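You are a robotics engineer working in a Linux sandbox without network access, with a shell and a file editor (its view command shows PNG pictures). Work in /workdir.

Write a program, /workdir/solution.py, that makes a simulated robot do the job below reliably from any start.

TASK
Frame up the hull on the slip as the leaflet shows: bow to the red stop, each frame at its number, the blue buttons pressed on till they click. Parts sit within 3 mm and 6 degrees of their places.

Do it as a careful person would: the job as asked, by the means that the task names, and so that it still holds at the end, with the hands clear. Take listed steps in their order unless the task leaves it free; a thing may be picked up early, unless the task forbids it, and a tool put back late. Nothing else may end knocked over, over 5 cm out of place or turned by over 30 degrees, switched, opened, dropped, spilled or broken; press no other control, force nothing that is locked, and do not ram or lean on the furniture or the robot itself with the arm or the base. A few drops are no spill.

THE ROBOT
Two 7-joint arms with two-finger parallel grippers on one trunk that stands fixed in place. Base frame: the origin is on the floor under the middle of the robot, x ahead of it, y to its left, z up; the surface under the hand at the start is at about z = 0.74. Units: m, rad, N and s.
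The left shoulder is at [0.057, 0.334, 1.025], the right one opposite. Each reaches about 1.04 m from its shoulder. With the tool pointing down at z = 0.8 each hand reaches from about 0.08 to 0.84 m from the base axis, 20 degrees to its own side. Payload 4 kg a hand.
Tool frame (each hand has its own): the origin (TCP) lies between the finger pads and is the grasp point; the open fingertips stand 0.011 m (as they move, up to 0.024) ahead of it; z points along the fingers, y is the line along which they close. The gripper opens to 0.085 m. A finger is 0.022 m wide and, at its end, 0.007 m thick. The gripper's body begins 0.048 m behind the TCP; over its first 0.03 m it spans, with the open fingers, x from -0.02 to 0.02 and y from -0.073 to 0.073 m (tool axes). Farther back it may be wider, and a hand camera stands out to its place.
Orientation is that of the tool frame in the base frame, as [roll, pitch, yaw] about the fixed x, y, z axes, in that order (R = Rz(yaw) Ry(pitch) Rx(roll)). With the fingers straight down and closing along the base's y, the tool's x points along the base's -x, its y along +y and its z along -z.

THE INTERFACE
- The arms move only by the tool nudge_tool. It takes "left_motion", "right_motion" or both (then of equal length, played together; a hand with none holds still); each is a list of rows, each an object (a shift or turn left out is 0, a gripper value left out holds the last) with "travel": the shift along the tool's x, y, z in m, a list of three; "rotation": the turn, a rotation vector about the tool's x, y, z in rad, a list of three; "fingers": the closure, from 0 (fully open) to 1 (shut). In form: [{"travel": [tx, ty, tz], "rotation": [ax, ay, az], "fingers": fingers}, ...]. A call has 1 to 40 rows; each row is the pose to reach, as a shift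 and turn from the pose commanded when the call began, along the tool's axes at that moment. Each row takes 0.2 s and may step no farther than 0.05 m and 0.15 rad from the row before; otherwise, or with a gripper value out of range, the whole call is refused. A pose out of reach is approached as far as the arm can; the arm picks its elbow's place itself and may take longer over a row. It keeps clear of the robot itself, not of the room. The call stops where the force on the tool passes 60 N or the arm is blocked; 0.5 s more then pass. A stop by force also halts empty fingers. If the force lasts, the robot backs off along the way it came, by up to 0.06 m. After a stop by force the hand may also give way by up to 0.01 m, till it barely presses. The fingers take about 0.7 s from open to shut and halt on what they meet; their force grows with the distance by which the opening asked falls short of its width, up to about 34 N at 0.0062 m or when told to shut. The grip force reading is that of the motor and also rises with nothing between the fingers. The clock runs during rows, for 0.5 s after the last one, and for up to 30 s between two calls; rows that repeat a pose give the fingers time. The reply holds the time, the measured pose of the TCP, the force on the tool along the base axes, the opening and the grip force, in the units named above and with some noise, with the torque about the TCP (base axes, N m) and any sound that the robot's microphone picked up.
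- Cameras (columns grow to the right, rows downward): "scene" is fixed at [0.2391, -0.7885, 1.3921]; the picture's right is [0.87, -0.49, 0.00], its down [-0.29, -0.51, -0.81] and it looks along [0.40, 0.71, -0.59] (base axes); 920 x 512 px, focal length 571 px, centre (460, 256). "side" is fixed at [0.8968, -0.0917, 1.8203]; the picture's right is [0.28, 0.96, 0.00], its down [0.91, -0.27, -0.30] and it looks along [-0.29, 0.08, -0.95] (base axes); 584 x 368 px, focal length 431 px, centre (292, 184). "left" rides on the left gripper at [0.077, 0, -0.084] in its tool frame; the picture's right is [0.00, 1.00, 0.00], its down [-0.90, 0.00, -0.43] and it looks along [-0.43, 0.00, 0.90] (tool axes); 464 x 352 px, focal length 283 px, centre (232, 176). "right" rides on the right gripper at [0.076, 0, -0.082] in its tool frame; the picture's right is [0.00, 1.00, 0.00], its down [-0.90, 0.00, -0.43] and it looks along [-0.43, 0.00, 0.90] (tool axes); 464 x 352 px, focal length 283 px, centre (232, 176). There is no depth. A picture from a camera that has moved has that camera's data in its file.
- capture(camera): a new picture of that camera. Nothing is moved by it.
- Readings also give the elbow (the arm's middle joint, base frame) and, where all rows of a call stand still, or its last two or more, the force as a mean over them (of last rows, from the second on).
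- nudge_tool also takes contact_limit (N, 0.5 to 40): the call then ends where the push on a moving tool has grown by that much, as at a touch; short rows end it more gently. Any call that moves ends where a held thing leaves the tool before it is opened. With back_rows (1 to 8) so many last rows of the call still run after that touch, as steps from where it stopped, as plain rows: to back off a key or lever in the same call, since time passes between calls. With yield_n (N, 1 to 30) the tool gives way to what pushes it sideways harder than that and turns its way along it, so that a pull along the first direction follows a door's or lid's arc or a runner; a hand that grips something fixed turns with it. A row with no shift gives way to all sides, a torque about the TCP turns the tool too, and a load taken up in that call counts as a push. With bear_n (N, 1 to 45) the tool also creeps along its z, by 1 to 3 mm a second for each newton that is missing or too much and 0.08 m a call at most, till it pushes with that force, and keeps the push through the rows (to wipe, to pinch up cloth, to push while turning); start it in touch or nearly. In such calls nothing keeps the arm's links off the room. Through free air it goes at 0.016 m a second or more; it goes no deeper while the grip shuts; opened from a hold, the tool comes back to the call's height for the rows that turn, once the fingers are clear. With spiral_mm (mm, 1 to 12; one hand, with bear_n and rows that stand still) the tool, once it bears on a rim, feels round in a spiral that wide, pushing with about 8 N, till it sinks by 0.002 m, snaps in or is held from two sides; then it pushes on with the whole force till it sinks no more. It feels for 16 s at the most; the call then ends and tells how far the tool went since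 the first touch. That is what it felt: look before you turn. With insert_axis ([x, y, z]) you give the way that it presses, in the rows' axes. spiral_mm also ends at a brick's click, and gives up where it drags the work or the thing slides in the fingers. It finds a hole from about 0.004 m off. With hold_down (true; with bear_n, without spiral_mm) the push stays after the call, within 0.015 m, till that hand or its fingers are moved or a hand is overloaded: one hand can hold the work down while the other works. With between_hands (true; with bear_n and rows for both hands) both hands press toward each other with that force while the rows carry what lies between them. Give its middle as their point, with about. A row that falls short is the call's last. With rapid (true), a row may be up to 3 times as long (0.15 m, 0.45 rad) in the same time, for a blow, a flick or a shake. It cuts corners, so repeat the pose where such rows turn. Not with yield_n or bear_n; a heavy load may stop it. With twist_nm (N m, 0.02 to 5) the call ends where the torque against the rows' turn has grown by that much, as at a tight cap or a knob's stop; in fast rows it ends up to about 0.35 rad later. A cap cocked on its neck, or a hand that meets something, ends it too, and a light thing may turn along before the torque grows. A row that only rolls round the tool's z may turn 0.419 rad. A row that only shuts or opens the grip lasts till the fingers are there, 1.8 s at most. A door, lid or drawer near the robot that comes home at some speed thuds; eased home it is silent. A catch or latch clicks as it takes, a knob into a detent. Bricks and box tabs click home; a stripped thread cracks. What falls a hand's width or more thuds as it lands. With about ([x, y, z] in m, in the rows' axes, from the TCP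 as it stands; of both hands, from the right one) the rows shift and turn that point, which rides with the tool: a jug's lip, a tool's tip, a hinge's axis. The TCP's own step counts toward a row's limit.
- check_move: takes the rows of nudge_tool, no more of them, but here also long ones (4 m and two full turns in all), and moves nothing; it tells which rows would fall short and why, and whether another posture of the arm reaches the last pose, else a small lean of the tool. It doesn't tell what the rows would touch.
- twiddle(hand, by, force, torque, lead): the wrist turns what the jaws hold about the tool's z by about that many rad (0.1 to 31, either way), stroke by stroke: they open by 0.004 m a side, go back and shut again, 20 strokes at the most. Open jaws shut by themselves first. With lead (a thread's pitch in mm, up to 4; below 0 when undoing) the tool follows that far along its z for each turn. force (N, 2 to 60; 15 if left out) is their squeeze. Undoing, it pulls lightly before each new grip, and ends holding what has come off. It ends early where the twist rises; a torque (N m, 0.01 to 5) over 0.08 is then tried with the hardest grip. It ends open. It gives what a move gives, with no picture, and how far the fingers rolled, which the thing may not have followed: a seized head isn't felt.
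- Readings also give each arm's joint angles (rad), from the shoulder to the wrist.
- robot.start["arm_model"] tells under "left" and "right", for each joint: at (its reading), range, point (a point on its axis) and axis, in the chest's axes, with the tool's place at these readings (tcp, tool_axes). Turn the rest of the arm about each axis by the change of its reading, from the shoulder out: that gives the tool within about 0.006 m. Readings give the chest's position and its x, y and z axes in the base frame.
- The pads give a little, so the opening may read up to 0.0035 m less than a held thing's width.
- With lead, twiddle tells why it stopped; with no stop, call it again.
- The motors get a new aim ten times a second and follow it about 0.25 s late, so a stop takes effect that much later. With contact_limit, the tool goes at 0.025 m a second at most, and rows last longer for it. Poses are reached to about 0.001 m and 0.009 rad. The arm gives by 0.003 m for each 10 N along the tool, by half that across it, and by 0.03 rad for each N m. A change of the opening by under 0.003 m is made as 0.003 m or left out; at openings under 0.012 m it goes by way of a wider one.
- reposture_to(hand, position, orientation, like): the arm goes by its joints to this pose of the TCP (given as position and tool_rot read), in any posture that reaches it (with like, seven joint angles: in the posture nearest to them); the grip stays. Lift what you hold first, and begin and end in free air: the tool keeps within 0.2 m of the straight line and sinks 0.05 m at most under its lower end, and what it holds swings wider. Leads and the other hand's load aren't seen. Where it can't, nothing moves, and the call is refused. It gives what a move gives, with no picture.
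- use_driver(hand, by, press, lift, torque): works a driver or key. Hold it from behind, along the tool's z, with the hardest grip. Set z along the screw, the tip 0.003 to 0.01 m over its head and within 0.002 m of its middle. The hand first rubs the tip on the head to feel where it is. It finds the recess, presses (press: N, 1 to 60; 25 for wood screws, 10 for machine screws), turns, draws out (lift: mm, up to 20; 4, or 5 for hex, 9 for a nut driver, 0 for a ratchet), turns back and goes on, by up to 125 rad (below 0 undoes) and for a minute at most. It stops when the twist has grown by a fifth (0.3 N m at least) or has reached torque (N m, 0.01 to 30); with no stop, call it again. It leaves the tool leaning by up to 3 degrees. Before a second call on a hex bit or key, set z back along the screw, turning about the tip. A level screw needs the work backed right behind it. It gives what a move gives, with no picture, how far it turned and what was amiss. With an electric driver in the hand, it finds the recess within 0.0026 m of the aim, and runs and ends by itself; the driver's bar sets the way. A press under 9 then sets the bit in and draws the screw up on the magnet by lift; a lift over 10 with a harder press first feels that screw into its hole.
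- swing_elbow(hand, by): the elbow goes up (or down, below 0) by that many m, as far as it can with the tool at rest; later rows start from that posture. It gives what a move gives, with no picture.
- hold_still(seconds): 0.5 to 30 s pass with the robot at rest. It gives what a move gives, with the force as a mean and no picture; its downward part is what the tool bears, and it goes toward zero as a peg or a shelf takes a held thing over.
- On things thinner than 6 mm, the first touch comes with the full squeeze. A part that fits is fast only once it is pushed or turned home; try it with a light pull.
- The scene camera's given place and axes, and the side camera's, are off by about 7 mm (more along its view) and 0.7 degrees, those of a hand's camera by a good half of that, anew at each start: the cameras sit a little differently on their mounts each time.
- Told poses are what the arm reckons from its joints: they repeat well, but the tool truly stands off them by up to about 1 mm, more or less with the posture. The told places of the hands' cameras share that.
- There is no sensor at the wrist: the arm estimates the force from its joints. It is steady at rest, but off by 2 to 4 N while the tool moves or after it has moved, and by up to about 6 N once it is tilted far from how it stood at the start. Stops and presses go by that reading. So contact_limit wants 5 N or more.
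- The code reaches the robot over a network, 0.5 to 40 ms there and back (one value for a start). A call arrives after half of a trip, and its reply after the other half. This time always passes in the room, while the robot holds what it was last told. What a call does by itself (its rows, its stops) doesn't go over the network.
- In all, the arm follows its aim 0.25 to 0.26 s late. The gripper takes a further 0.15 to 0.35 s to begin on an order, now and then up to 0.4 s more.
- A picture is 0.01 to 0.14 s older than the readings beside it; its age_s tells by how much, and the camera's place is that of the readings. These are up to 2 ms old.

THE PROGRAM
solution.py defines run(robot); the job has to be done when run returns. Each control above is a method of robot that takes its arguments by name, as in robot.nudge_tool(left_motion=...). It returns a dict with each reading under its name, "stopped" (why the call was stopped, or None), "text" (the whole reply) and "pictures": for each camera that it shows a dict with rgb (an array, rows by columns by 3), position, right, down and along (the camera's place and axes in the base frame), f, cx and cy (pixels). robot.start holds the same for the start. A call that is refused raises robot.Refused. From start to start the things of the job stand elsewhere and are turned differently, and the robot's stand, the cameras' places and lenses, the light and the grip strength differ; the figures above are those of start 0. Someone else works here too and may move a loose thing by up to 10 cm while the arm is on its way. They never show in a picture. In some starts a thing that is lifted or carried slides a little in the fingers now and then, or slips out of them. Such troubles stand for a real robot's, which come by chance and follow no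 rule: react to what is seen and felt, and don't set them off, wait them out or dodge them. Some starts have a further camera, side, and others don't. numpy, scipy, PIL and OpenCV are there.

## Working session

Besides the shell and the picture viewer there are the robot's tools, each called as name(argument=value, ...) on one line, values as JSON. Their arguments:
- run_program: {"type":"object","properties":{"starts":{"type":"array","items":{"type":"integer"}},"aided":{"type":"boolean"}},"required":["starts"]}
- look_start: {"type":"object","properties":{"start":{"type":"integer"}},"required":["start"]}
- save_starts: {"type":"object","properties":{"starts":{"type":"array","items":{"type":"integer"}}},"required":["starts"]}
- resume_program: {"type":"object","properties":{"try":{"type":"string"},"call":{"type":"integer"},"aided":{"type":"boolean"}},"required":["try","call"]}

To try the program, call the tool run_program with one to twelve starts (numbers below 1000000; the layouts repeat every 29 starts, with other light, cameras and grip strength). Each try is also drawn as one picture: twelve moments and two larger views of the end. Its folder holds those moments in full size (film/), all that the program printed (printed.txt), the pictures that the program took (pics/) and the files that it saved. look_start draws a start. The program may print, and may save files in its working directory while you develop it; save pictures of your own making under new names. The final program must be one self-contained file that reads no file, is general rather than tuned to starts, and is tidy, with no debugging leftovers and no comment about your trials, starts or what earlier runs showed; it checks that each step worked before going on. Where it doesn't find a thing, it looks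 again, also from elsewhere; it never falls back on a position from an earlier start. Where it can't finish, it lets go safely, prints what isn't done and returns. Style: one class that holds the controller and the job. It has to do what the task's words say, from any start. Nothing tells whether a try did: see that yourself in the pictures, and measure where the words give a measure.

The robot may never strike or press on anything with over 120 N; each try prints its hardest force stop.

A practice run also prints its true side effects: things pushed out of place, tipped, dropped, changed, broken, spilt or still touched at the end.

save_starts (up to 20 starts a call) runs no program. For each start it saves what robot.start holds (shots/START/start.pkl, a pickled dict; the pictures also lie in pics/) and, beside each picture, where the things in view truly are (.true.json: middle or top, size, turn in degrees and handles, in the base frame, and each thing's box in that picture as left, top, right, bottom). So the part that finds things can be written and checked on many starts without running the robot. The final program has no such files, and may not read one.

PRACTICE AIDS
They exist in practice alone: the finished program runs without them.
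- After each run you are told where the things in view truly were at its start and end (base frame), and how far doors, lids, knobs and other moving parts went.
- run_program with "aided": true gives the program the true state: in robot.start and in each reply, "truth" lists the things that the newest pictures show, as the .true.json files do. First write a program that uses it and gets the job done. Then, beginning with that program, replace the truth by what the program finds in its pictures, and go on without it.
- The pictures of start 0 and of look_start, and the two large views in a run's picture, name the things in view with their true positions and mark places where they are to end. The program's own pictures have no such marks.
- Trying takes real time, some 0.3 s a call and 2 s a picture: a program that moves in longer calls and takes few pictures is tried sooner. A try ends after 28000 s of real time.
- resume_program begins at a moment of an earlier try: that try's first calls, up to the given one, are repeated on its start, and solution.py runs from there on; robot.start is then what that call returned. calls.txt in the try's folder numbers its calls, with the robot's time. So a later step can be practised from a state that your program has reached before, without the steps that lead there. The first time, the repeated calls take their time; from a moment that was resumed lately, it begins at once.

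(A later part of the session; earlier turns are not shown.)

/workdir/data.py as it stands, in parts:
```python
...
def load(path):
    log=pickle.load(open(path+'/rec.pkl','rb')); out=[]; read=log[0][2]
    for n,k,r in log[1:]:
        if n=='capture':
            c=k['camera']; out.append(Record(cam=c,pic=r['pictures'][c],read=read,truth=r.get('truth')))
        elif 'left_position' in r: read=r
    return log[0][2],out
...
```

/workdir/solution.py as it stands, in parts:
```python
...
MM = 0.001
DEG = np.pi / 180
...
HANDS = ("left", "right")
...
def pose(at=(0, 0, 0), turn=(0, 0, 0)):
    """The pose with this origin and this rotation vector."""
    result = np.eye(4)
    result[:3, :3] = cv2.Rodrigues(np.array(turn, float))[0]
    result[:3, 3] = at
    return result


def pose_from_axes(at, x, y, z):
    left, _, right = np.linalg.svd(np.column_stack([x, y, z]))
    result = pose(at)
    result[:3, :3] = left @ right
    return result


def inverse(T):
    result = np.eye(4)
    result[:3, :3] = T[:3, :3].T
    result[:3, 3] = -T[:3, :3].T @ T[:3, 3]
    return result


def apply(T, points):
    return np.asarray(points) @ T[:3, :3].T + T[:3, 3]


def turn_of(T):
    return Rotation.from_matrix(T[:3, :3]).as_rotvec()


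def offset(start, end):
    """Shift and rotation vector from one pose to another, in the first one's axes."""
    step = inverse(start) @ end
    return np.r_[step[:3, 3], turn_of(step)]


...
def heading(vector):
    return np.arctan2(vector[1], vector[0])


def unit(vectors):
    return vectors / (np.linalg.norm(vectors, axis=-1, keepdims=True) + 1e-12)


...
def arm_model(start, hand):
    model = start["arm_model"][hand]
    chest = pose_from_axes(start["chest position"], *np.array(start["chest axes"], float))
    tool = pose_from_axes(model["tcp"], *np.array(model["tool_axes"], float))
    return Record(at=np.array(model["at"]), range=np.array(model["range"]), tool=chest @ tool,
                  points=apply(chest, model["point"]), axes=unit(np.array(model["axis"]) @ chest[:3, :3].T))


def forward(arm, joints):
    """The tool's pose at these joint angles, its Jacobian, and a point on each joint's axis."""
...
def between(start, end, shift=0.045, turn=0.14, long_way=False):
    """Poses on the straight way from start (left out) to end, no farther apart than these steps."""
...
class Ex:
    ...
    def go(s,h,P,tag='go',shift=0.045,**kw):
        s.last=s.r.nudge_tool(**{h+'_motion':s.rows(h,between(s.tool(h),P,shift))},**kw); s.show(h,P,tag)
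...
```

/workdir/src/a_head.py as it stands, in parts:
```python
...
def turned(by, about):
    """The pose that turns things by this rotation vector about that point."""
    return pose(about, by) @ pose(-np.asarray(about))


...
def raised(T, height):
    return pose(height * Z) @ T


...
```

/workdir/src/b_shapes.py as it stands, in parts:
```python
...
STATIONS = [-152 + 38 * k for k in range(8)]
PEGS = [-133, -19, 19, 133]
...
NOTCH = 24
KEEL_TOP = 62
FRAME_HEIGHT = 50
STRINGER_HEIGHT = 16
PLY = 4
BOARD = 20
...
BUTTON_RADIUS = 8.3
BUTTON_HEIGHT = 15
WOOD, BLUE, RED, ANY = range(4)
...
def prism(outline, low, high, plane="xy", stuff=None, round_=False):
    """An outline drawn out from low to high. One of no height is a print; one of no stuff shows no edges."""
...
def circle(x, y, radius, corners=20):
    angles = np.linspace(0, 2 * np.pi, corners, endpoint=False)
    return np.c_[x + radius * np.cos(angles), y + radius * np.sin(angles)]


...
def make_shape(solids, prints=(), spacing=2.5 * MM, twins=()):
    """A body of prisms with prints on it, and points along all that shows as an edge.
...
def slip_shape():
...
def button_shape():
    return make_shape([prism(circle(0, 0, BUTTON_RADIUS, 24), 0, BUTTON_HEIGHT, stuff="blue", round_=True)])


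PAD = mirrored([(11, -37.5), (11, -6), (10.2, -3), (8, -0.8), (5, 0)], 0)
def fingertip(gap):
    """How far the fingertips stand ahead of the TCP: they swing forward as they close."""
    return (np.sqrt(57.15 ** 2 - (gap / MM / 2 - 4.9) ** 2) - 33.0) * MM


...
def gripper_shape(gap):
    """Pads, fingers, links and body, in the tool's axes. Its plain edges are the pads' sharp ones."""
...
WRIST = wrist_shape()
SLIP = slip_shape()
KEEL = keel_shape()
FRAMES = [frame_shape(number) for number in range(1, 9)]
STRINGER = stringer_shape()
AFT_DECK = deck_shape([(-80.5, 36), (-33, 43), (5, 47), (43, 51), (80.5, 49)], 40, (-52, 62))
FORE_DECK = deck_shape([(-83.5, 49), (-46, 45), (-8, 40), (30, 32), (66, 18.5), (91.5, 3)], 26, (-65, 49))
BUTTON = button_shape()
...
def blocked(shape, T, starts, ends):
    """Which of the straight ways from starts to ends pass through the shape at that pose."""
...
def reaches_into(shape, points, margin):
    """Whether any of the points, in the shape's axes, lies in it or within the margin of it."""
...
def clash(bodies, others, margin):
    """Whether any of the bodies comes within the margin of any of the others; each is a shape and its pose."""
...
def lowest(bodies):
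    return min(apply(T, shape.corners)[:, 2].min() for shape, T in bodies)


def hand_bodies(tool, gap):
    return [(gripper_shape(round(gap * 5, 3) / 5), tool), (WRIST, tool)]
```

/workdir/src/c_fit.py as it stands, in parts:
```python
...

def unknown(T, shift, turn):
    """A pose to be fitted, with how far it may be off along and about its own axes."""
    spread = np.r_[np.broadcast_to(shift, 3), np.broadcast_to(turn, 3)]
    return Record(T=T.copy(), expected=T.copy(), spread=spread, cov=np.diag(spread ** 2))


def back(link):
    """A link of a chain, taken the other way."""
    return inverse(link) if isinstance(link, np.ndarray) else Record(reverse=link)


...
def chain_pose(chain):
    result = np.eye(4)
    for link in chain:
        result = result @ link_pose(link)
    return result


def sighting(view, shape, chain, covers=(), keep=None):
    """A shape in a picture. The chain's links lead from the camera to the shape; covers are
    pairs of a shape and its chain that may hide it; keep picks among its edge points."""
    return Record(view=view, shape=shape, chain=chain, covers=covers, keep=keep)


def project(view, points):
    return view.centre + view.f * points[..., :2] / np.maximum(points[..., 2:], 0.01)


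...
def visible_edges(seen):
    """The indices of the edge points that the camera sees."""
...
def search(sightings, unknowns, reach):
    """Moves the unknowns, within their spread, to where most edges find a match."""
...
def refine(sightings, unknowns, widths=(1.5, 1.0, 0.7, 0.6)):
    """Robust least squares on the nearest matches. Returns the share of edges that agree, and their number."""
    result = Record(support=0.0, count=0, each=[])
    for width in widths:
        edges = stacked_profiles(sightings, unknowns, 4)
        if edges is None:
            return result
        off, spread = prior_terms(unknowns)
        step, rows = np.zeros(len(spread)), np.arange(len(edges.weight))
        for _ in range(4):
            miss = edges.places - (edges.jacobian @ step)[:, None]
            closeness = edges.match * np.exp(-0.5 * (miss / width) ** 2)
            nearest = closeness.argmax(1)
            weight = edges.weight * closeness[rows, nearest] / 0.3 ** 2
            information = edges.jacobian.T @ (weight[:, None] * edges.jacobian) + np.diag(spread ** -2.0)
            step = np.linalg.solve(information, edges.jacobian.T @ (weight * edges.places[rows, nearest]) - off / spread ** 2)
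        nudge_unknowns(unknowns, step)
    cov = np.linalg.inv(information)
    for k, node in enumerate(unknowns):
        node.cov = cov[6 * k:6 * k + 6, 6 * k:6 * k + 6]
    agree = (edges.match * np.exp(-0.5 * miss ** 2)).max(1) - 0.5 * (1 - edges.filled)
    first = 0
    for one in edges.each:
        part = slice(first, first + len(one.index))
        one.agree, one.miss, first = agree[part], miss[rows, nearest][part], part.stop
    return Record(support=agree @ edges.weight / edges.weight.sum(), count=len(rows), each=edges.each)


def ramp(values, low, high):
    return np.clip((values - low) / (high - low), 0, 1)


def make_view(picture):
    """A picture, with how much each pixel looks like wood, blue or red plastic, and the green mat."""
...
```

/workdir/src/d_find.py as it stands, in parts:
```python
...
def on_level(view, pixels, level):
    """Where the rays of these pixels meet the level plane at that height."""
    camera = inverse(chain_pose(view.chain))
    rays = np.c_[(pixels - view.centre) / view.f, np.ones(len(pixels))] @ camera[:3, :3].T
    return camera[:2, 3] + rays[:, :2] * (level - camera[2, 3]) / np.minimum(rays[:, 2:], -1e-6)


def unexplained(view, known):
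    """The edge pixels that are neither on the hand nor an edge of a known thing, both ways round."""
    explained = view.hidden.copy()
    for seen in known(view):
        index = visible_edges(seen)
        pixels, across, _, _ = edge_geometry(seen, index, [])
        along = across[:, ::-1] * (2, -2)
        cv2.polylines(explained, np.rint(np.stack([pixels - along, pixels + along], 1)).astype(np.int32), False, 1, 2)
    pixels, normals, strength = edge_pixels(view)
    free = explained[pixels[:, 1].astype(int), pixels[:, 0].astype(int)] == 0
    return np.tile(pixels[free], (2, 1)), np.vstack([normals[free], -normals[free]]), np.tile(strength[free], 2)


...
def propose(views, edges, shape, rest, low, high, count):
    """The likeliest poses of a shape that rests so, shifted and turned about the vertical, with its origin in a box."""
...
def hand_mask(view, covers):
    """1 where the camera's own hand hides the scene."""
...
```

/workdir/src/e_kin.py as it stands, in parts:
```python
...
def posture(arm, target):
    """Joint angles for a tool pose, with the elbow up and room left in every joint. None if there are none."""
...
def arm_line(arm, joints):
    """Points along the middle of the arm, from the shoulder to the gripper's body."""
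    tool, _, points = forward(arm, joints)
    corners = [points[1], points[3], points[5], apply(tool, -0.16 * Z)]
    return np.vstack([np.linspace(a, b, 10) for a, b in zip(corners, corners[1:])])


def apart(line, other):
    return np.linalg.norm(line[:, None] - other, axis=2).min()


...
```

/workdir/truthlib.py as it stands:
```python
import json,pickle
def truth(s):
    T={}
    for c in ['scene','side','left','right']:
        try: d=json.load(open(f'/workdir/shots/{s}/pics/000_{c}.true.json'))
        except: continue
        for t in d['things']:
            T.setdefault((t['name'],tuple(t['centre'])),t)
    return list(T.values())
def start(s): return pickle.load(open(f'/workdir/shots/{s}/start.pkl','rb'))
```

```bash
cd /workdir && cat > src/f_plan.py <<'E'

# ---------------------------------------------------------------- the parts and the ways to hold them

def pinch(spot, closing, toward, tilt, width, opening, cost=0.0):
    """A grasp in a part's axes: the pads come in that way, leaning about the closing line, till they reach the spot."""
    along = pose(turn=tilt * DEG * closing)[:3, :3] @ toward
    across = np.cross(closing, along)
    deepest = (PAD * MM @ [across @ toward, along @ toward]).max()
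    tip = np.array(spot) * MM + 6 * MM * (along - (along @ toward) * toward) - deepest * toward
    return Record(T=pose_from_axes(tip - fingertip(width * MM) * along, across, closing, along),
                  width=width * MM, opening=opening * MM, cost=cost + abs(tilt) / 15)


def from_above(spots, closings, width, opening, steepest=36):
    return [pinch(spot, side * closing, -Z, tilt, width, opening, abs(spot[0]) / 50)
            for spot in spots for closing in closings for side in (1, -1) for tilt in range(-steepest, steepest + 1, 12)]


def make_part(name, kind, shape, seat, depth, grasps):
    """Seat is its pose in the hull, depth how far it travels down into it. T is its pose in its holder's axes."""
    return Record(name=name, kind=kind, shape=shape, seat=seat, depth=depth * MM, grasps=grasps,
                  T=None, holder=None, seated=False, tries=0, failed=[])


def kit():
    """The parts in the leaflet's order."""
    def at(x, y, z, yaw=0):
        return pose(np.array([x, y, z]) * MM, yaw * DEG * Z)

    parts = [make_part("keel", "keel", KEEL, at(-0.5, 0, 0), 10, from_above([(x, 0, 32) for x in (0, -45, 45, -90, 90)], [Y], PLY, 22))]
    for k, x in enumerate(STATIONS):
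        parts.append(make_part(f"frame {k + 1}", "frame", FRAMES[k], at(x, 0, KEEL_TOP - FRAME_HEIGHT, 90), FRAME_HEIGHT,
                               from_above([(-17, 0, 30), (17, 0, 30)], [Y], PLY, 20)))
    for name, y in (("port stringer", NOTCH), ("starboard stringer", -NOTCH)):
        parts.append(make_part(name, "stringer", STRINGER, at(-19, y, KEEL_TOP - STRINGER_HEIGHT), STRINGER_HEIGHT,
                               from_above([(x, 0, 4) for x in (0, -38, 38)], [Y], PLY, 18)))
    for name, shape, x, hatch in (("aft deck", AFT_DECK, -81, 40), ("fore deck", FORE_DECK, 84, 26)):
        grasps = from_above([(0, 0, 7)], [Y], 28, 44) + from_above([(0, 0, 7)], [X], hatch, hatch + 16)
        parts.append(make_part(name, name, shape, at(x, 0, KEEL_TOP), 13, grasps))
    for name, x in (("aft button", PEGS[0]), ("fore button", PEGS[-1])):
        closings = [pose(turn=angle * DEG * Z)[:3, 0] for angle in range(0, 180, 30)]
        parts.append(make_part(name, "button", BUTTON, at(x, 0, KEEL_TOP + PLY), 9,
                               from_above([(0, 0, 4)], closings, 2 * BUTTON_RADIUS, 30)))
    return parts


def strain(joints):
    """How awkward a posture is: the arm stretched, or the wrist near the end of its turn."""
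    return 3 * max(0, 0.9 - joints[3]) + 2 * max(0, abs(joints[6]) - 2.3) + 2 * max(0, abs(joints[5]) - 1.7)


def vantage(target, azimuth, slant, distance):
    """The pose of a camera that looks at the target from that side, so far off the vertical, over its fingers."""
    along = -pose(turn=azimuth * DEG * Z)[:3, :3] @ [np.sin(slant * DEG), 0, np.cos(slant * DEG)]
    down = unit(Z - along[2] * along)
    return pose_from_axes(target - distance * along, np.cross(down, along), down, along)


def upright_tool(at, azimuth):
    """The tool pointing down, with its camera on that side."""
    return pose(at, azimuth * DEG * Z) @ pose(turn=np.pi * X)
E
python - <<'E'
s=open('/workdir/src/b_shapes.py').read()
s=s.replace('''    return make_shape([prism(circle(0, 0, BUTTON_RADIUS, 24), 0, BUTTON_HEIGHT, stuff="blue", round_=True)])''','''    body = prism(circle(0, 0, BUTTON_RADIUS, 24), 0, BUTTON_HEIGHT, stuff="blue", round_=True)
    return make_shape([body], twins=[angle * DEG * Z for angle in range(30, 360, 30)])''')
open('/workdir/src/b_shapes.py','w').write(s)
s=open('/workdir/src/c_fit.py').read()
a=s.index('def unknown'); b=s.index('def back')
s=s[:a]+'''def loosen(node, shift, turn):
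    """Makes a node's pose T an unknown, with how far it may be off along (mm) and about (degrees) its own axes."""
    node.expected = node.T.copy()
    node.spread = np.r_[np.broadcast_to(shift, 3) * MM, np.broadcast_to(turn, 3) * DEG]
    return node


'''+s[b:]
s=s.replace('''    cov = np.linalg.inv(information)
    for k, node in enumerate(unknowns):
        node.cov = cov[6 * k:6 * k + 6, 6 * k:6 * k + 6]
''','')
s=s.replace('''one.agree, one.miss, first = agree[part], miss[rows, nearest][part], part.stop''','''one.agree, one.miss, first = agree[part], miss[rows, nearest][part], part.stop
        one.seen.support, one.seen.evidence = one.agree @ one.weight, one.weight.sum()''')
s=s.replace("return Record(view=view, shape=shape, chain=chain, covers=covers, keep=keep)","return Record(view=view, shape=shape, chain=chain, covers=covers, keep=keep, support=0.0, evidence=0.0)")
s=s.replace('''def ramp(''','''def support(sightings):
    """The share of these sightings' edges that agreed at the last fit; too few edges count for less."""
    return sum(seen.support for seen in sightings) / max(sum(seen.evidence for seen in sightings), 12)


def ramp(''')
open('/workdir/src/c_fit.py','w').write(s)
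s=open('/workdir/src/d_find.py').read()
s=s.replace("for seen in known(view):","for seen in known:")
s+='''

def blue_spots(view, level):
    """The places of the blue blobs in a picture that are about as large as a button at that level."""
    blue = ((view.stuff[..., BLUE] > 0.5) & (view.hidden == 0)).astype(np.uint8)
    _, _, stats, middles = cv2.connectedComponentsWithStats(cv2.morphologyEx(blue, cv2.MORPH_OPEN, np.ones((3, 3))))
    places = np.c_[on_level(view, middles[1:], level), np.full(len(middles) - 1, level)]
    widths = np.sqrt(stats[1:, cv2.CC_STAT_AREA]) * apply(chain_pose(view.chain), places)[:, 2] / view.f
    return places[(widths > 9 * MM) & (widths < 26 * MM)]


def mat_box(views, level):
    """The near right and far left corner of the green mat, or None."""
    step, corner = 4 * MM, np.array([0.1, -0.9, level])
    cells = np.stack([*np.indices((225, 450)), np.zeros((225, 450))], -1) * step + corner
    green = np.zeros(cells.shape[:2], np.float32)
    for view in views:
        pixels = project(view, apply(chain_pose(view.chain), cells)).astype(np.float32)
        green = np.maximum(green, cv2.remap(view.mat * (1 - view.hidden), pixels, None, cv2.INTER_LINEAR))
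    green = cv2.morphologyEx((green > 0.6).astype(np.uint8), cv2.MORPH_OPEN, np.ones((4, 4)))
    _, labels = cv2.connectedComponents(cv2.dilate(green, None, iterations=6))
    labels = labels * green
    if np.count_nonzero(labels) < 3000:
        return None
    inner = np.argwhere(labels == np.bincount(labels[labels > 0]).argmax())
    return np.percentile(inner, (0.5, 99.5), axis=0) * step + corner[:2]
'''
open('/workdir/src/d_find.py','w').write(s)
E
cat > src/g_robot.py <<'E'

# ---------------------------------------------------------------- the robot and its job

OPEN = 0.085
MAT_THICKNESS = 8 * MM
CLEARANCE = 0.115
HOVER = 0.02
SEEN = 0.38


def other(hand):
    return "right" if hand == "left" else "left"


def side_of(hand):
    return 1 if hand == "left" else -1


class Shipwright:
    """Moves the arms, keeps track of the parts and builds the hull.

    A step that goes wrong raises RuntimeError; the job then frees the hands, looks again and goes on.
    """

    def __init__(self, robot):
        self.robot = robot
        self.reading = robot.start
        self.arms = {hand: arm_model(robot.start, hand) for hand in HANDS}
        self.mounts = {hand: Record(T=inverse(self.tool(hand)) @ make_view(robot.start["pictures"][hand]).told) for hand in HANDS}
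        self.parts = kit()
        self.keel = self.parts[0]
        self.slip = Record(name="slip", shape=SLIP, T=None, holder=None)
        self.mat_level = 0.74 + MAT_THICKNESS
        self.mat = None
        self.phantoms = []

    # ------------------------------------------------------------ what is where

    def tool(self, hand):
        return pose(self.reading[hand + "_position"], Rotation.from_euler("xyz", self.reading[hand + "_tool_rot"]).as_rotvec())

    def gap(self, hand):
        return float(np.clip(self.reading[hand + "_finger_gap"], 0, OPEN))

    def joints(self, hand):
        return np.array(self.reading[hand + "_joint angles"])

    def things(self):
        return [thing for thing in (self.slip, *self.parts) if thing.T is not None]

    def held(self, hand):
        return [part for part in self.parts if part.holder == hand]

    def holder_pose(self, holder):
        return np.eye(4) if holder is None else self.slip.T if holder == "hull" else self.tool(holder)

    def where(self, thing):
        return self.holder_pose(thing.holder) @ thing.T

    def give(self, part, holder):
        part.T, part.holder = inverse(self.holder_pose(holder)) @ self.where(part), holder

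    def goal(self, part):
        """Where the part is to go: the keel into the groove, all else onto the keel as it stands."""
        return self.slip.T @ part.seat if part is self.keel else self.where(self.keel) @ part.seat

    def obstacles(self, but=None):
        """The things at rest, and the space behind the mat where the leaflet leans."""
        bodies = [(thing.shape, self.where(thing)) for thing in self.things() if thing is not but and thing.holder not in HANDS]
        return [*bodies, (BACKDROP, pose([self.mat[1, 0], self.mat[:, 1].mean(), self.mat_level]))]

    def carried(self, hand, tool):
        return hand_bodies(tool, self.gap(hand)) + [(part.shape, tool @ part.T) for part in self.held(hand)]

    def aloft(self, tool, bodies):
        """The tool's pose raised till these bodies clear all on the table."""
        return raised(tool, max(0, self.mat_level + BOARD * MM + CLEARANCE - lowest(bodies)))

    # ------------------------------------------------------------ moving

    def call(self, control, **arguments):
        """Runs a control, and notes a part that has left the fingers."""
        try:
            self.reading = getattr(self.robot, control)(**arguments)
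        except self.robot.Refused as refusal:
            raise RuntimeError(f"{control} was refused: {refusal}") from None
        note(control, self.reading["stopped"], self.reading.get("sound", ""), *[line for line in self.reading["text"].splitlines() if line.split(":")[0] not in self.reading])  # DEV
        return self.reading["stopped"]

    def move(self, hand, target, guard=None, step=0.04):
        """A straight move. With a guard (N) it ends at a touch; returns whether it was stopped."""
        start = self.tool(hand)
        steps = [offset(start, waypoint) for waypoint in between(start, target, max(step, np.linalg.norm(target[:3, 3] - start[:3, 3]) / 38))]
        rows = [{"travel": list(one[:3]), "rotation": list(one[3:])} for one in steps + steps[-1:]]
        limit = {"contact_limit": guard} if guard else {}
        stopped = self.call("nudge_tool", **{hand + "_motion": rows}, **limit)
        self.check_hold(hand)
        return bool(stopped)

    def settle(self, hand, target):
        """Moves as near to the target as the arm's steps allow."""
        for _ in range(3):
            miss = offset(self.tool(hand), target)
            if np.linalg.norm((self.tool(hand) - target)[:2, 3]) < 0.55 * MM and np.abs(miss[3:]).max() < 0.006 and np.linalg.norm(miss[:3]) < 2 * MM:
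                return
            if self.move(hand, target):
                raise RuntimeError("the arm was stopped")

    def fingers(self, hand, gap):
        if abs(gap - self.gap(hand)) > 1 * MM:
            self.call("nudge_tool", **{hand + "_motion": [{"fingers": float(1 - gap / OPEN)}] * 2})

    def check_hold(self, hand):
        for part in self.held(hand):
            if self.gap(hand) < part.width - 3 * MM:
                part.T = part.holder = None
                raise RuntimeError(f"the {part.name} slipped out of the fingers")

    def rise(self, hand):
        tool = self.tool(hand)
        above = self.aloft(tool, self.carried(hand, tool))
        if above[2, 3] > tool[2, 3] + 5 * MM and self.move(hand, above):
            raise RuntimeError("the arm was stopped on its way up")

    def is_free(self, hand, joints):
        """Whether the arm, its hand and its load are clear of everything in this posture."""
        bodies = self.carried(hand, forward(self.arms[hand], joints)[0])
        return (lowest(bodies) > self.mat_level + 0.05
                and apart(arm_line(self.arms[hand], joints), arm_line(self.arms[other(hand)], self.joints(other(hand)))) > 0.125
                and not clash(bodies, self.obstacles() + self.carried(other(hand), self.tool(other(hand))), 12 * MM))

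    def route(self, hand, target):
        """Poses with postures that lead to the target by free swings of the joints, or None."""
        start = self.tool(hand)
        detours = [[]]
        for back_by, up in ((0.08, 0.03), (0.0, 0.08), (0.16, 0.08)):
            ends = [pose([-back_by, 0, up]) @ end for end in (start, target)]
            detours += [ends[:1], ends[1:], ends]
        for detour in detours:
            stops = [(tool, posture(self.arms[hand], tool)) for tool in (*detour, target)]
            if all(joints is not None for _, joints in stops):
                corners = [self.joints(hand), *(joints for _, joints in stops)]
                swings = (np.linspace(a, b, int(np.abs((b - a) * (3, 3, 2, 2, 1, 1, 1)).max() / 0.15) + 2)[1:] for a, b in zip(corners, corners[1:]))
                if all(self.is_free(hand, joints) for swing in swings for joints in swing):
                    return stops
        return None

    def travel(self, hand, target):
        """Takes the hand up and over to a pose in free air."""
        self.rise(hand)
        stops = self.route(hand, target)
        if stops is None:
            raise RuntimeError(f"the {hand} arm has no free way")
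        for tool, joints in stops:
            stopped = self.call("reposture_to", hand=hand, position=list(tool[:3, 3]), like=list(joints),
                                orientation=list(Rotation.from_matrix(tool[:3, :3]).as_euler("xyz")))
            self.check_hold(hand)
            if stopped:
                raise RuntimeError(f"the {hand} arm was stopped on its way")

    def park(self, hand):
        spot = upright_tool([0.36, side_of(hand) * 0.56, self.mat_level + 0.27], 0)
        if np.linalg.norm(self.tool(hand)[:3, 3] - spot[:3, 3]) > 0.02:
            self.travel(hand, spot)

    def within_reach(self, hand, tool):
        """The tool's pose, shifted along the table as little as the arm needs."""
        outward = unit((tool[:3, 3] - self.arms[hand].points[1]) * (1, 1, 0))
        for shift in sorted(np.arange(-0.3, 0.2, 0.02), key=abs):
            if posture(self.arms[hand], pose(shift * outward) @ tool) is not None:
                return pose(shift * outward) @ tool
        raise RuntimeError(f"a viewpoint is out of the {hand} arm's reach")

    # ------------------------------------------------------------ seeing

    def look(self, hand):
        view = make_view(self.robot.capture(camera=hand)["pictures"][hand])
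        view.hand, view.tool, view.other_tool = hand, Record(T=self.tool(hand)), self.tool(other(hand))
        view.chain = [back(self.mounts[hand]), back(view.tool)]
        view.gripper = gripper_shape(round(self.gap(hand), 4))
        own = [(view.gripper, view.chain[:1])]
        view.covers = own + [(shape, view.chain + [T]) for shape, T in hand_bodies(view.other_tool, self.gap(other(hand)))]
        view.hidden = hand_mask(view, own)
        return view

    def chain(self, view, thing):
        if thing.holder == view.hand:
            return [view.chain[0], thing]
        return view.chain + {None: [], "hull": [self.slip]}.get(thing.holder, [view.other_tool]) + [thing]

    def sightings(self, views, things):
        return [sighting(view, thing.shape, self.chain(view, thing),
                         view.covers + [(cover.shape, self.chain(view, cover)) for cover in self.things() if cover is not thing])
                for view in views for thing in things]

    def fit(self, views, thing, shift, turn, reach=0):
        """Fits one thing's pose to the views, and tells how well they bear it out."""
        riders = [part for part in self.parts if part.holder == "hull" and thing is self.slip]
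        seen = self.sightings(views, [thing, *riders])
        loosen(thing, shift, turn)
        if reach:
            search(seen, [thing], reach)
        refine(seen, [thing])
        show(thing.name, seen)  # DEV
        return support(seen)

    def fit_at_rest(self, views, thing, shift, yaw, reach, lift=1.0, tilt=0.7):
        """The same for a thing that stays about level, whichever of its axes points up."""
        up = np.abs(self.where(thing)[2, :3])
        return self.fit(views, thing, shift + up * (lift - shift), tilt + up * (yaw - tilt), reach)

    def viewpoints(self, round_):
        """Hands and tool poses for pictures of the whole mat; each round looks from other places."""
        spots = [[(0.10, 0.12, 0), (-0.03, 0.47, 90)], [(-0.10, 0.05, -90), (0.0, 0.33, 0)],
                 [(0.10, 0.2, 60), (0.12, 0.42, 45)], [(-0.12, 0.25, 90), (-0.08, 0.25, -60)]][round_ % 4]
        for hand in HANDS:
            for x, y, azimuth in spots:
                tool = upright_tool([*(self.mat.mean(0) + (x, side_of(hand) * y)), self.mat_level + 0.27], side_of(hand) * azimuth)
                yield hand, self.within_reach(hand, tool @ pose(-self.mounts[hand].T[0, 3] * X))

    def pictures_from(self, viewpoints):
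        views = []
        for hand, tool in viewpoints:
            self.park(other(hand))
            self.travel(hand, tool)
            self.fingers(hand, OPEN)
            self.call("hold_still", seconds=0.5)
            views.append(self.look(hand))
        return views

    def find_slip(self, views):
        """Finds the slip, with what stands on it, in whichever view shows it best."""
        before, found = self.slip.T, []
        for view in views:
            for T in propose([view], [unexplained(view, [])], SLIP, pose((self.mat_level + BOARD * MM) * Z), *(self.mat + [[-0.05], [0.05]]), 2):
                for turn in (0, np.pi):
                    self.slip.T = T @ pose(turn=turn * Z)
                    share = self.fit_at_rest([view], self.slip, 5, 1.5, 10, 3, 0.3)
                    seen = sum(len(visible_edges(one)) for one in self.sightings([view], [self.slip]))
                    found.append((share * min(1, seen / 400), self.slip.T))
        share, T = max(found, key=lambda one: one[0], default=(0, None))
        note("slip", np.round([f[0] for f in found], 2))  # DEV
        self.slip.T = T if share > SEEN else before
        return share > SEEN

    def calibrate(self, views):
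        """Finds how each camera sits on its hand, from the slip seen from three sides and from the finger pads."""
        for hand in HANDS:
            self.park(other(hand))
            for azimuth, gap in ((0, OPEN), (-65, 0.03), (65, 0.02)):
                tool = upright_tool(self.slip.T[:3, 3] + (-0.01, side_of(hand) * 0.06, CLEARANCE + 0.025), azimuth)
                self.travel(hand, self.within_reach(hand, tool))
                self.fingers(hand, gap)
                self.call("hold_still", seconds=0.5)
                views = [*views, self.look(hand)]
        for hand in HANDS:
            own = [view for view in views if view.hand == hand]
            pads = [sighting(view, view.gripper, view.chain[:1], keep=view.gripper.plain) for view in own]
            mount = loosen(self.mounts[hand], 5, 0.5)
            search(pads, [mount], 24)
            refine(pads, [mount])
        if self.fit_at_rest(views[-6:], self.slip, 4, 1, 14, 3, 0.1) < SEEN and not self.find_slip(views[-6:]):
            raise RuntimeError("the slip was lost from sight")
        self.slip.T = pose(self.slip.T[:3, 3], heading(self.slip.T[:, 0]) * Z)
        seen = self.sightings(views, [self.slip]) + [sighting(view, view.gripper, view.chain[:1], keep=view.gripper.plain) for view in views]
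        unknowns = [loosen(self.slip, 3, (0.02, 0.02, 1)), *self.mounts.values(), *(loosen(view.tool, 0.4, 0.12) for view in views)]
        refine(seen, unknowns, (3, 2, 1.5, 1, 0.7, 0.6))
        show("calibration", seen)  # DEV
        note("calibration", support(seen), self.slip.T[:3, 3], [offset(m.expected, m.T) * 1e3 for m in self.mounts.values()])  # DEV
        self.mat_level = self.slip.T[2, 3] - BOARD * MM
        for view in views:
            view.hidden = hand_mask(view, view.covers[:1])
        return views

    def rests(self, part, stray):
        """How a part may rest: the turn, the level under it, and how unsure its height and tilt are."""
        if "deck" in part.kind:
            return [(0 * X, self.mat_level + height, 5, 6) for height in ((0, 0.02) if stray else (0.008,))]
        table, flat = self.mat_level - MAT_THICKNESS, [90 * DEG * X, -90 * DEG * X][:2 if part is self.keel else 1]
        if not stray:
            return [(0 * X, self.mat_level, 1, 0.7)]
        return [(0 * X, table, 1, 0.7), *((turn, level, 3, 2) for turn in flat for level in (self.mat_level, table))]

    def candidates(self, views, part, stray, count):
        """Likely poses of a part, each with how unsure its height and tilt are."""
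        low, high = self.mat + [[-0.09], [0.09]]
        if part.kind == "button":
            spots = np.vstack([blue_spots(view, self.mat_level + 4 * MM) for view in views])
            spots = spots[(spots[:, :2] > low).all(1) & (spots[:, :2] < high).all(1)]
            for k, spot in enumerate(spots):
                near = np.linalg.norm(spots - spot, axis=1) < 0.012
                if not near[:k].any():
                    for turn in [np.eye(4), *(pose(turn=yaw * DEG * Z) @ pose(turn=90 * DEG * X) for yaw in range(0, 180, 30))]:
                        yield pose(spots[near].mean(0)) @ turn @ pose(-BUTTON.middle), 4, 1
            return
        edges = [unexplained(view, self.sightings([view], self.things())) for view in views]
        for turn, level, lift, tilt in self.rests(part, stray):
            rest = raised(pose(turn=turn), level - lowest([(part.shape, pose(turn=turn))]))
            for T in propose(views, edges, part.shape, rest, low, high, count):
                yield T, lift, tilt

    def find_kind(self, views, group, stray):
        """Finds as many as it can of these parts of one kind; frames are told apart by their outlines."""
        shapes = list({id(part.shape): part.shape for part in group}.values())
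        found = []
        for T, lift, tilt in self.candidates(views, group[len(group) // 2], stray, 3 + 2 * len(group)):
            trial = Record(name="trial " + group[0].kind, shape=shapes[len(shapes) // 2], T=T, holder=None)
            share = self.fit_at_rest(views, trial, 4, 15 if trial.shape is BUTTON else 2.5, 10, lift, tilt)
            for shape in shapes if share > SEEN / 3 else ():
                trial = Record(name=trial.name, shape=shape, T=trial.T, holder=None)
                found.append((self.fit_at_rest(views, trial, 2, 1, 5, 1, 0.7) if len(shapes) > 1 else share, shape, trial.T))
        note(group[0].kind, *(f"{share:.2f}" for share, _, _ in sorted(found, key=lambda one: -one[0])[:24]))  # DEV
        for share, shape, T in sorted(found, key=lambda one: -one[0]):
            waiting = [part for part in group if part.T is None and part.shape is shape]
            if share > SEEN and waiting and not self.is_taken(shape, T):
                waiting[0].T = T
                note("  found", waiting[0].name, f"{share:.2f}", np.round(apply(T, shape.middle), 4), np.round(turn_of(T) / DEG, 1))  # DEV

    def is_taken(self, shape, T):
        """Whether a known thing is there, or what seemed to be this part and was not."""
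        middle = apply(T, shape.middle)
        for known, at in [(thing.shape, self.where(thing)) for thing in self.things() if thing is not self.slip]:
            shared = [reaches_into(known, apply(inverse(at) @ T, points), 2 * MM) for points in np.array_split(shape.wire, 12)]
            if np.mean(shared) > 0.3 or np.linalg.norm(apply(at, known.middle) - middle) < 0.01:
                return True
        return any(known is shape and np.linalg.norm(place - middle) < 0.01 for known, place in self.phantoms)

    def find_parts(self, views):
        for stray in (False, True):
            for kind in ("keel", "aft deck", "fore deck", "frame", "stringer", "button"):
                group = [part for part in self.parts if part.kind == kind and part.T is None]
                if group and not (stray and kind == "button"):
                    self.find_kind(views, group, stray)

    def first_survey(self):
        views = [make_view(picture) for picture in self.robot.start["pictures"].values()]
        for view in views:
            view.chain, view.hidden = [inverse(view.told)], 0
        self.mat = mat_box(views, self.mat_level)
        if self.mat is None:
            self.mat = np.array([(0.35, -0.43), (0.65, 0.43)])
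        for round_ in range(4):
            views = self.pictures_from(self.viewpoints(round_))
            box = mat_box(views, self.mat_level)
            note("mat", self.mat, box)  # DEV
            self.mat = self.mat if box is None else box
            if self.find_slip(views):
                self.find_parts(self.calibrate(views))
                return
        raise RuntimeError("the slip was not found")

    def survey(self, wanted):
        """Looks over the table afresh, from ever more places till the wanted part is found."""
        views = []
        for round_ in range(4):
            views += self.pictures_from(self.viewpoints(round_))
            if self.fit_at_rest(views, self.slip, 2, 0.5, 5, 0.5, 0.05) < SEEN:
                self.find_slip(views[-4:])
            for part in self.parts:
                if part.holder is None:
                    part.T = None
            self.find_parts(views)
            if self.choose(wanted):
                return
        raise RuntimeError(f"the {wanted.name} was not found")

    def choose(self, part):
        """Whether the part's place is known; if not, that of a later part of the same shape will do."""
        for twin in self.parts:
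            if part.T is None and twin.shape is part.shape and twin.T is not None and twin.holder is None:
                part.T, twin.T = twin.T, None
        return part.T is not None

    # ------------------------------------------------------------ planning

    def reach_cost(self, hand, tool, load):
        """How awkward it is to work at this pose and to rise from it with the load; None if it cannot be done."""
        above = self.aloft(tool, hand_bodies(tool, 0) + load)
        postures = [posture(self.arms[hand], one) for one in (tool, above)]
        return None if any(joints is None for joints in postures) else max(map(strain, postures))

    def has_room(self, part, at, tool, gap):
        """Whether the open hand can come down to the part at that pose."""
        others = self.obstacles(but=part)
        floor = min(lowest([(part.shape, at)]), self.mat_level) - 0.5 * MM
        return lowest(hand_bodies(tool, gap)) > floor and not any(clash(hand_bodies(raised(tool, up), gap), others, 1.5 * MM) for up in (0, 0.02, 0.05))

    def plan(self, part):
        """The easiest way to take the part and seat it with one hand: the hand, the grasp and the twin of the seat."""
        start, ways = self.where(part), []
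        for hand, (k, grasp) in itertools.product(HANDS, enumerate(part.grasps)):
            taking = self.reach_cost(hand, start @ grasp.T, [(part.shape, start)])
            for twin in part.shape.twins if taking is not None else ():
                end = self.goal(part) @ twin
                putting = self.reach_cost(hand, end @ grasp.T, [(part.shape, end)]) if end[2, 2] > 0 else None
                if putting is not None:
                    swing = np.linalg.norm(offset(start, end)[3:])
                    ways.append((grasp.cost + taking + putting + 0.2 * swing + 3 * part.failed.count(k), hand, k, twin))
        for _, hand, k, twin in sorted(ways, key=lambda way: way[0]):
            grasp, end = part.grasps[k], self.goal(part) @ twin
            if self.has_room(part, start, start @ grasp.T, grasp.opening) and self.has_room(part, end, end @ grasp.T, grasp.width + 7 * MM):
                part.failed.append(k)
                return hand, grasp, twin
        return None

    def watching_poses(self, hand, part):
        """Tool poses from which the free hand's camera sees the held part well, the best first."""
        at, worker = self.where(part), hand_bodies(self.tool(other(hand)), self.gap(other(hand)))
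        target, points = apply(at, part.shape.middle) - part.depth / 3 * Z, apply(at, part.shape.points[::5])
        rated = []
        for azimuth, slant, distance in itertools.product(range(0, 360, 20), (55, 42), (0.27, 0.34)):
            camera = vantage(target, azimuth, slant, distance)
            hidden = np.any([blocked(shape, T, points, camera[:3, 3]) for shape, T in worker + self.obstacles()[:-1]], axis=0)
            facing = abs(at[:3, 1] @ camera[:3, 2]) if part.kind in ("keel", "frame", "stringer") else 0.7
            tool = camera @ inverse(self.mounts[hand].T)
            joints = posture(self.arms[hand], tool)
            if joints is not None and facing > 0.3:
                own_side = side_of(hand) * np.sin(azimuth * DEG)
                rated.append((hidden.mean() * 3 - min(facing, 0.7) + 3 * distance + 0.3 * strain(joints) - 0.3 * own_side, tool, joints))
        return [(tool, joints) for _, tool, joints in sorted(rated, key=lambda one: one[0])]

    def watch(self, hand, part):
        """Brings the free hand to where it sees the held part and stays clear of the other hand's way up and down."""
        worker = self.tool(other(hand))
        ways = [body for height in (-0.08, -0.04, 0, 0.04) for body in self.carried(other(hand), raised(worker, height))]
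        for tool, joints in self.watching_poses(hand, part):
            if self.is_free(hand, joints) and not clash(hand_bodies(tool, OPEN), ways, 0.03) and self.route(hand, tool):
                self.travel(hand, tool)
                self.fingers(hand, OPEN)
                return True
        return False

    # ------------------------------------------------------------ taking and seating

    def find_again(self, part, views):
        """Fits a part that is about to be taken to close views of it."""
        before = self.where(part)
        unsure = (3, 3) if "deck" in part.kind else (2, 1)
        share = self.fit_at_rest(views, part, 4, 10 if part.kind == "button" else 2, 14, *unsure)
        note("close look", part.name, f"{share:.2f}", np.round(offset(before, self.where(part)) * 1e3, 1))  # DEV
        if share < SEEN:
            part.T = part.holder = None
            raise RuntimeError(f"the {part.name} is not where it was")

    def take(self, hand, part, grasp):
        self.park(other(hand))
        tool = self.where(part) @ grasp.T
        self.travel(hand, self.aloft(tool, hand_bodies(tool, 0)))
        self.fingers(hand, 0.06)
        views = [self.look(hand)]
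        self.find_again(part, views)
        self.fingers(hand, grasp.opening)
        top = apply(self.where(part), part.shape.corners)[:, 2].max()
        clear = top + 8 * MM - lowest(hand_bodies(self.where(part) @ grasp.T, grasp.opening))
        if self.move(hand, raised(self.where(part) @ grasp.T, clear), guard=8):
            raise RuntimeError(f"something is in the way over the {part.name}")
        self.find_again(part, [self.look(hand)])
        tool = self.where(part) @ grasp.T
        self.settle(hand, raised(tool, clear))
        if self.move(hand, tool, guard=7, step=4 * MM) and self.tool(hand)[2, 3] > tool[2, 3] + 2.5 * MM:
            raise RuntimeError(f"the fingers met something at the {part.name}")
        self.fingers(hand, 0)
        note("pinched", self.gap(hand), self.reading[hand + "_contact_force"], np.round(offset(tool, self.tool(hand)) * 1e3, 1))  # DEV
        if not -3 * MM < self.gap(hand) - grasp.width < 1.5 * MM:
            self.fingers(hand, grasp.opening)
            raise RuntimeError(f"the fingers did not close on the {part.name}")
        self.give(part, hand)
        part.width = grasp.width
        centred = inverse(grasp.T)
        along = part.T[:3, 3] - centred[:3, 3]
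        turn = turn_of(part.T @ grasp.T)
        part.T = pose(along * (1, 0, 1)) @ turned(turn * Y, centred[:3, 3]) @ centred

    def hull_things(self):
        return [self.slip, *(part for part in self.parts if part.holder == "hull")]

    def observe(self, hand, part, watching):
        """Measures the hull and the part, in the hand or just let go, with the hand's camera and the watching one."""
        views = [self.look(hand)] + ([self.look(other(hand))] if watching else [])
        before = self.slip.T, part.T
        eyes = [loosen(view.tool, 0.8, 0.2) for view in views[1:]]
        hull = self.sightings(views, [thing for thing in self.hull_things() if thing is not part])
        unknowns = [loosen(self.slip, (1.5, 1.5, 1), (0.15, 0.15, 0.4)), *eyes]
        refine(hull, unknowns, (3, 2, 1))
        if support(hull) < SEEN:
            if self.fit_at_rest(views, self.slip, 10, 3, 25, 0.5, 0.1) < SEEN and not self.find_slip(views):
                raise RuntimeError("the slip is not where it was")
            loosen(self.slip, (1.5, 1.5, 1), (0.15, 0.15, 0.4))
        if part.holder == hand:
            closing = np.abs(part.T[1, :3])
            loosen(part, 4 - 3.7 * closing, 0.5 + 3.5 * closing)
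        else:
            loosen(part, 2, 2)
        seen = self.sightings(views, [part])
        search(seen, [part], 14)
        keel = [loosen(self.keel, (0.4, 0.2, 0.1), (1, 0.03, 0.1))] if part is not self.keel else []
        refine(hull + seen, [*unknowns, *keel, part])
        show("observe " + part.name, hull + seen)  # DEV
        note("observe", part.name, f"hull {support(hull):.2f} part", *(f"{support([one]):.2f}" for one in seen), "slip", np.round(offset(before[0], self.slip.T) * 1e3, 1), "part", np.round(offset(before[1], part.T) * 1e3, 1), "keel", np.round(offset(self.keel.seat, self.keel.T) * 1e3, 1) if keel else "")  # DEV
        return support(seen)

    def misfit(self, part):
        """How far the part's middle is from its seat, and by what angle it is turned from it."""
        at, seat = self.where(part), self.slip.T @ part.seat
        shift = np.linalg.norm(apply(at, part.shape.middle) - apply(seat, part.shape.middle))
        if part.kind == "button":
            return shift, np.arccos(np.clip(at[:3, 2] @ seat[:3, 2], -1, 1))
        return shift, min(np.linalg.norm(offset(seat @ twin, at)[3:]) for twin in part.shape.twins)

    def seat(self, hand, part, twin):
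        """Carries the held part over its place, lowers it by sight and by feel, and lets go."""
        def seated_tool():
            return self.goal(part) @ twin @ inverse(part.T)

        self.travel(hand, self.aloft(seated_tool(), self.carried(hand, seated_tool())))
        if self.move(hand, raised(seated_tool(), part.depth + HOVER), guard=8):
            raise RuntimeError("something is in the way over the hull")
        watching = self.watch(other(hand), part)
        for shift in ((0, 0), (0, 0), (0.9, 0), (-0.9, 0), (0, 0.9), (0, -0.9)):
            self.observe(hand, part, watching)
            tool = pose(self.slip.T[:3, :2] @ shift * MM) @ seated_tool()
            self.settle(hand, raised(tool, part.depth + HOVER))
            self.settle(hand, raised(tool, part.depth + 4 * MM))
            note("aimed", np.round((self.tool(hand) - tool)[:3, 3] * 1e3, 1), np.round(offset(tool, self.tool(hand))[3:] * 1e3, 1))  # DEV
            self.move(hand, raised(tool, -2 * MM), guard=30 if part.kind == "button" else 8, step=2 * MM)
            short = self.tool(hand)[2, 3] - tool[2, 3]
            note("lowered", np.round((self.tool(hand) - tool)[:3, 3] * 1e3, 1), self.reading[hand + "_contact_force"])  # DEV
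            if short < 1.5 * MM:
                break
            self.observe(hand, part, watching)  # DEV
            self.move(hand, raised(tool, part.depth + HOVER))
        else:
            raise RuntimeError(f"the {part.name} does not go in")
        self.give(part, "hull")
        self.fingers(hand, part.width + 7 * MM)
        self.move(hand, raised(self.tool(hand), 0.06), step=0.015)
        self.fingers(hand, 0.06)
        share = self.observe(hand, part, watching)
        shift, turn = self.misfit(part)
        note("seated", part.name, f"{share:.2f} {shift / MM:.1f} mm {turn / DEG:.1f} deg")  # DEV
        part.seated = share > SEEN and shift < 2.6 * MM and turn < 5 * DEG
        self.park(other(hand))

    # ------------------------------------------------------------ the job

    def fit_in(self, part):
        if not self.choose(part):
            self.survey(part)
        if self.where(part)[2, 2] < 0.7:
            raise RuntimeError("lying")  # DEV
        way = self.plan(part)
        if way is None:
            raise RuntimeError(f"there is no way to bring the {part.name} to its place")
        hand, grasp, twin = way
        note("=====", part.name, hand, f"cost {grasp.cost:.1f}", self.reading["clock"])  # DEV
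        self.take(hand, part, grasp)
        self.seat(hand, part, twin)

    def free_hands(self):
        for hand in HANDS:
            self.rise(hand)
        for hand in HANDS:
            self.park(hand)

    def build(self):
        self.first_survey()
        for part in self.parts:
            while not part.seated and part.tries < 2:
                part.tries += 1
                try:
                    self.fit_in(part)
                except RuntimeError as trouble:
                    print(f"{part.name}: {trouble}")
                    if part.holder in HANDS:
                        return
                    self.free_hands()
        self.free_hands()
        print("not done:", [part.name for part in self.parts if not part.seated])


def run(robot):
    Shipwright(robot).build()
E
python - <<'E'
s=open('/workdir/src/b_shapes.py').read()
s=s.replace("SLIP = slip_shape()",'''BACKDROP = make_shape([prism([(5, 0), (160, 280), (200, 0)], -240, 240, "xz", "white")], spacing=0.1)
SLIP = slip_shape()''')
open('/workdir/src/b_shapes.py','w').write(s)
E
cat > dev_tail.py <<'E'


# ---- development only
import pickle as _pickle, time as _time, traceback as _tb
np.set_printoptions(suppress=True, linewidth=220, precision=3)
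_state = {'calls': 0}
def note(*a):
    if a[0] in ('nudge_tool', 'reposture_to', 'hold_still') and not any(a[1:]): return
    print(f"[{_state['calls']}]", *a)
def show(name, seen): pass
class Recorder:
    def __init__(self, robot):
        self._r = robot; self.start = robot.start; self.Refused = robot.Refused; self.log = [('start', {}, robot.start)]
    def __getattr__(self, name):
        f = getattr(self._r, name)
        def call(**kw):
            _state['calls'] += 1
            try: r = f(**kw)
            except self._r.Refused as e:
                self.log.append((name, kw, {'refused': str(e)})); raise
            k = dict(r)
            if k.get('pictures'): k['pictures'] = {c: {**p, 'rgb': cv2.imencode('.png', np.asarray(p['rgb']))[1]} for c, p in k['pictures'].items()}
            self.log.append((name, kw, k)); return r
        return call
def run(robot):
    r = Recorder(robot); t = _time.process_time(); s = Shipwright(r)
    try: s.build()
    except Exception: print(_tb.format_exc())
    finally: _pickle.dump(r.log, open('rec.pkl', 'wb'))
    print('cpu', round(_time.process_time() - t), 'calls', _state['calls'], 'left', [p.name for p in s.parts if not p.seated]); print('\n' * 0 + ' ' * 1500 + 'END')
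E
cat > build.sh <<'E'
#!/bin/bash
cd /workdir
if [ "$1" = final ]; then cat src/[a-y]_*.py | grep -v '# DEV' > solution.py; else cat src/[a-y]_*.py dev_tail.py > solution.py; fi
python -c "import ast;ast.parse(open('solution.py').read())" && wc -l solution.py
E
chmod +x build.sh; ./build.sh; cat > fake.py <<'E'
# kinematic stand-in for quick checks of the code's flow on recorded pictures: replays a recorded run
import pickle,sys,numpy as np,cv2
class Done(BaseException): pass
class Replay:
    class Refused(Exception): pass
    def __init__(s,path,stop=None): s.log=pickle.load(open(path+'/rec.pkl','rb')); s.start=s.log[0][2]; s.i=0; s.stop=stop
    def __getattr__(s,name):
        def call(**kw):
            if name=='capture':
                j=next((j for j in range(s.i+1,len(s.log)) if s.log[j][0]=='capture'),None)
                if j is None or (s.stop and j>s.stop): raise Done()
                if s.log[j][1]['camera']!=kw['camera']: print('DIVERGED at',j); raise Done()
                if j!=s.i+1:
                    s.owner.reading=[l[2] for l in s.log[:j] if 'left_position' in l[2]][-1]
                s.i=j; r=dict(s.log[j][2]); r['pictures']={c:{**p,'rgb':cv2.imdecode(p['rgb'],1)} for c,p in r['pictures'].items()}
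                s.state['calls']=j; return r
            if s.i+1>=len(s.log) or (s.stop and s.i>=s.stop): raise Done()
            if s.log[s.i+1][0]!=name: s.state['calls']=s.i; return [l[2] for l in s.log[:s.i+1] if 'left_position' in l[2]][-1]
            s.i+=1; s.state['calls']=s.i; r=s.log[s.i][2]
            if 'refused' in r: raise s.Refused(r['refused'])
            return r
        return call
E
python - <<'E'
import sys; sys.path.insert(0,'/workdir')
import solution as S, numpy as np, time
from truthlib import start,truth
class R: pass
for s in (0,1,10,12,27):
    r=R(); r.start=start(s); w=S.Shipwright(r)
    views=[S.make_view(p) for p in r.start['pictures'].values()]
    for v in views: v.chain,v.hidden=[S.inverse(v.told)],0
    w.mat=S.mat_box(views,0.748); k=np.array([t for t in truth(s) if t['name']=='keel'][0]['centre'][:2]); print(s,(w.mat-k).ravel())
    t=time.time(); print([ (h,T[:3,3].round(2).tolist()) for h,T in w.viewpoints(0)], [len(w.route(h,S.upright_tool([0.36,S.side_of(h)*0.56,1.018],0))) for h in S.HANDS],time.time()-t)
E
```

```text
1402 solution.py
0 [-0.117 -0.42   0.183  0.428]
[('left', [0.58, 0.14, 1.02]), ('left', [0.53, 0.41, 1.02]), ('right', [0.59, -0.1, 1.02]), ('right', [0.53, -0.38, 1.02])] [1, 1] 0.02997732162475586
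1 [-0.104 -0.42   0.196  0.44 ]
[('left', [0.45, 0.25, 1.02]), ('left', [0.39, 0.52, 1.02]), ('right', [0.44, 0.01, 1.02]), ('right', [0.39, -0.26, 1.02])] [1, 1] 0.036956071853637695
10 [-0.109 -0.41   0.211  0.45 ]
[('left', [0.6, 0.2, 1.02]), ('left', [0.55, 0.48, 1.02]), ('right', [0.6, -0.04, 1.02]), ('right', [0.55, -0.31, 1.02])] [1, 1] 0.025812625885009766
12 [-0.11  -0.424  0.19   0.436]
[('left', [0.49, 0.09, 1.02]), ('left', [0.44, 0.37, 1.02]), ('right', [0.49, -0.15, 1.02]), ('right', [0.44, -0.42, 1.02])] [1, 1] 0.021837711334228516
27 [-0.115 -0.434  0.201  0.43 ]
[('left', [0.54, 0.18, 1.02]), ('left', [0.49, 0.45, 1.02]), ('right', [0.55, -0.06, 1.02]), ('right', [0.49, -0.33, 1.02])] [1, 1] 0.04935598373413086
```

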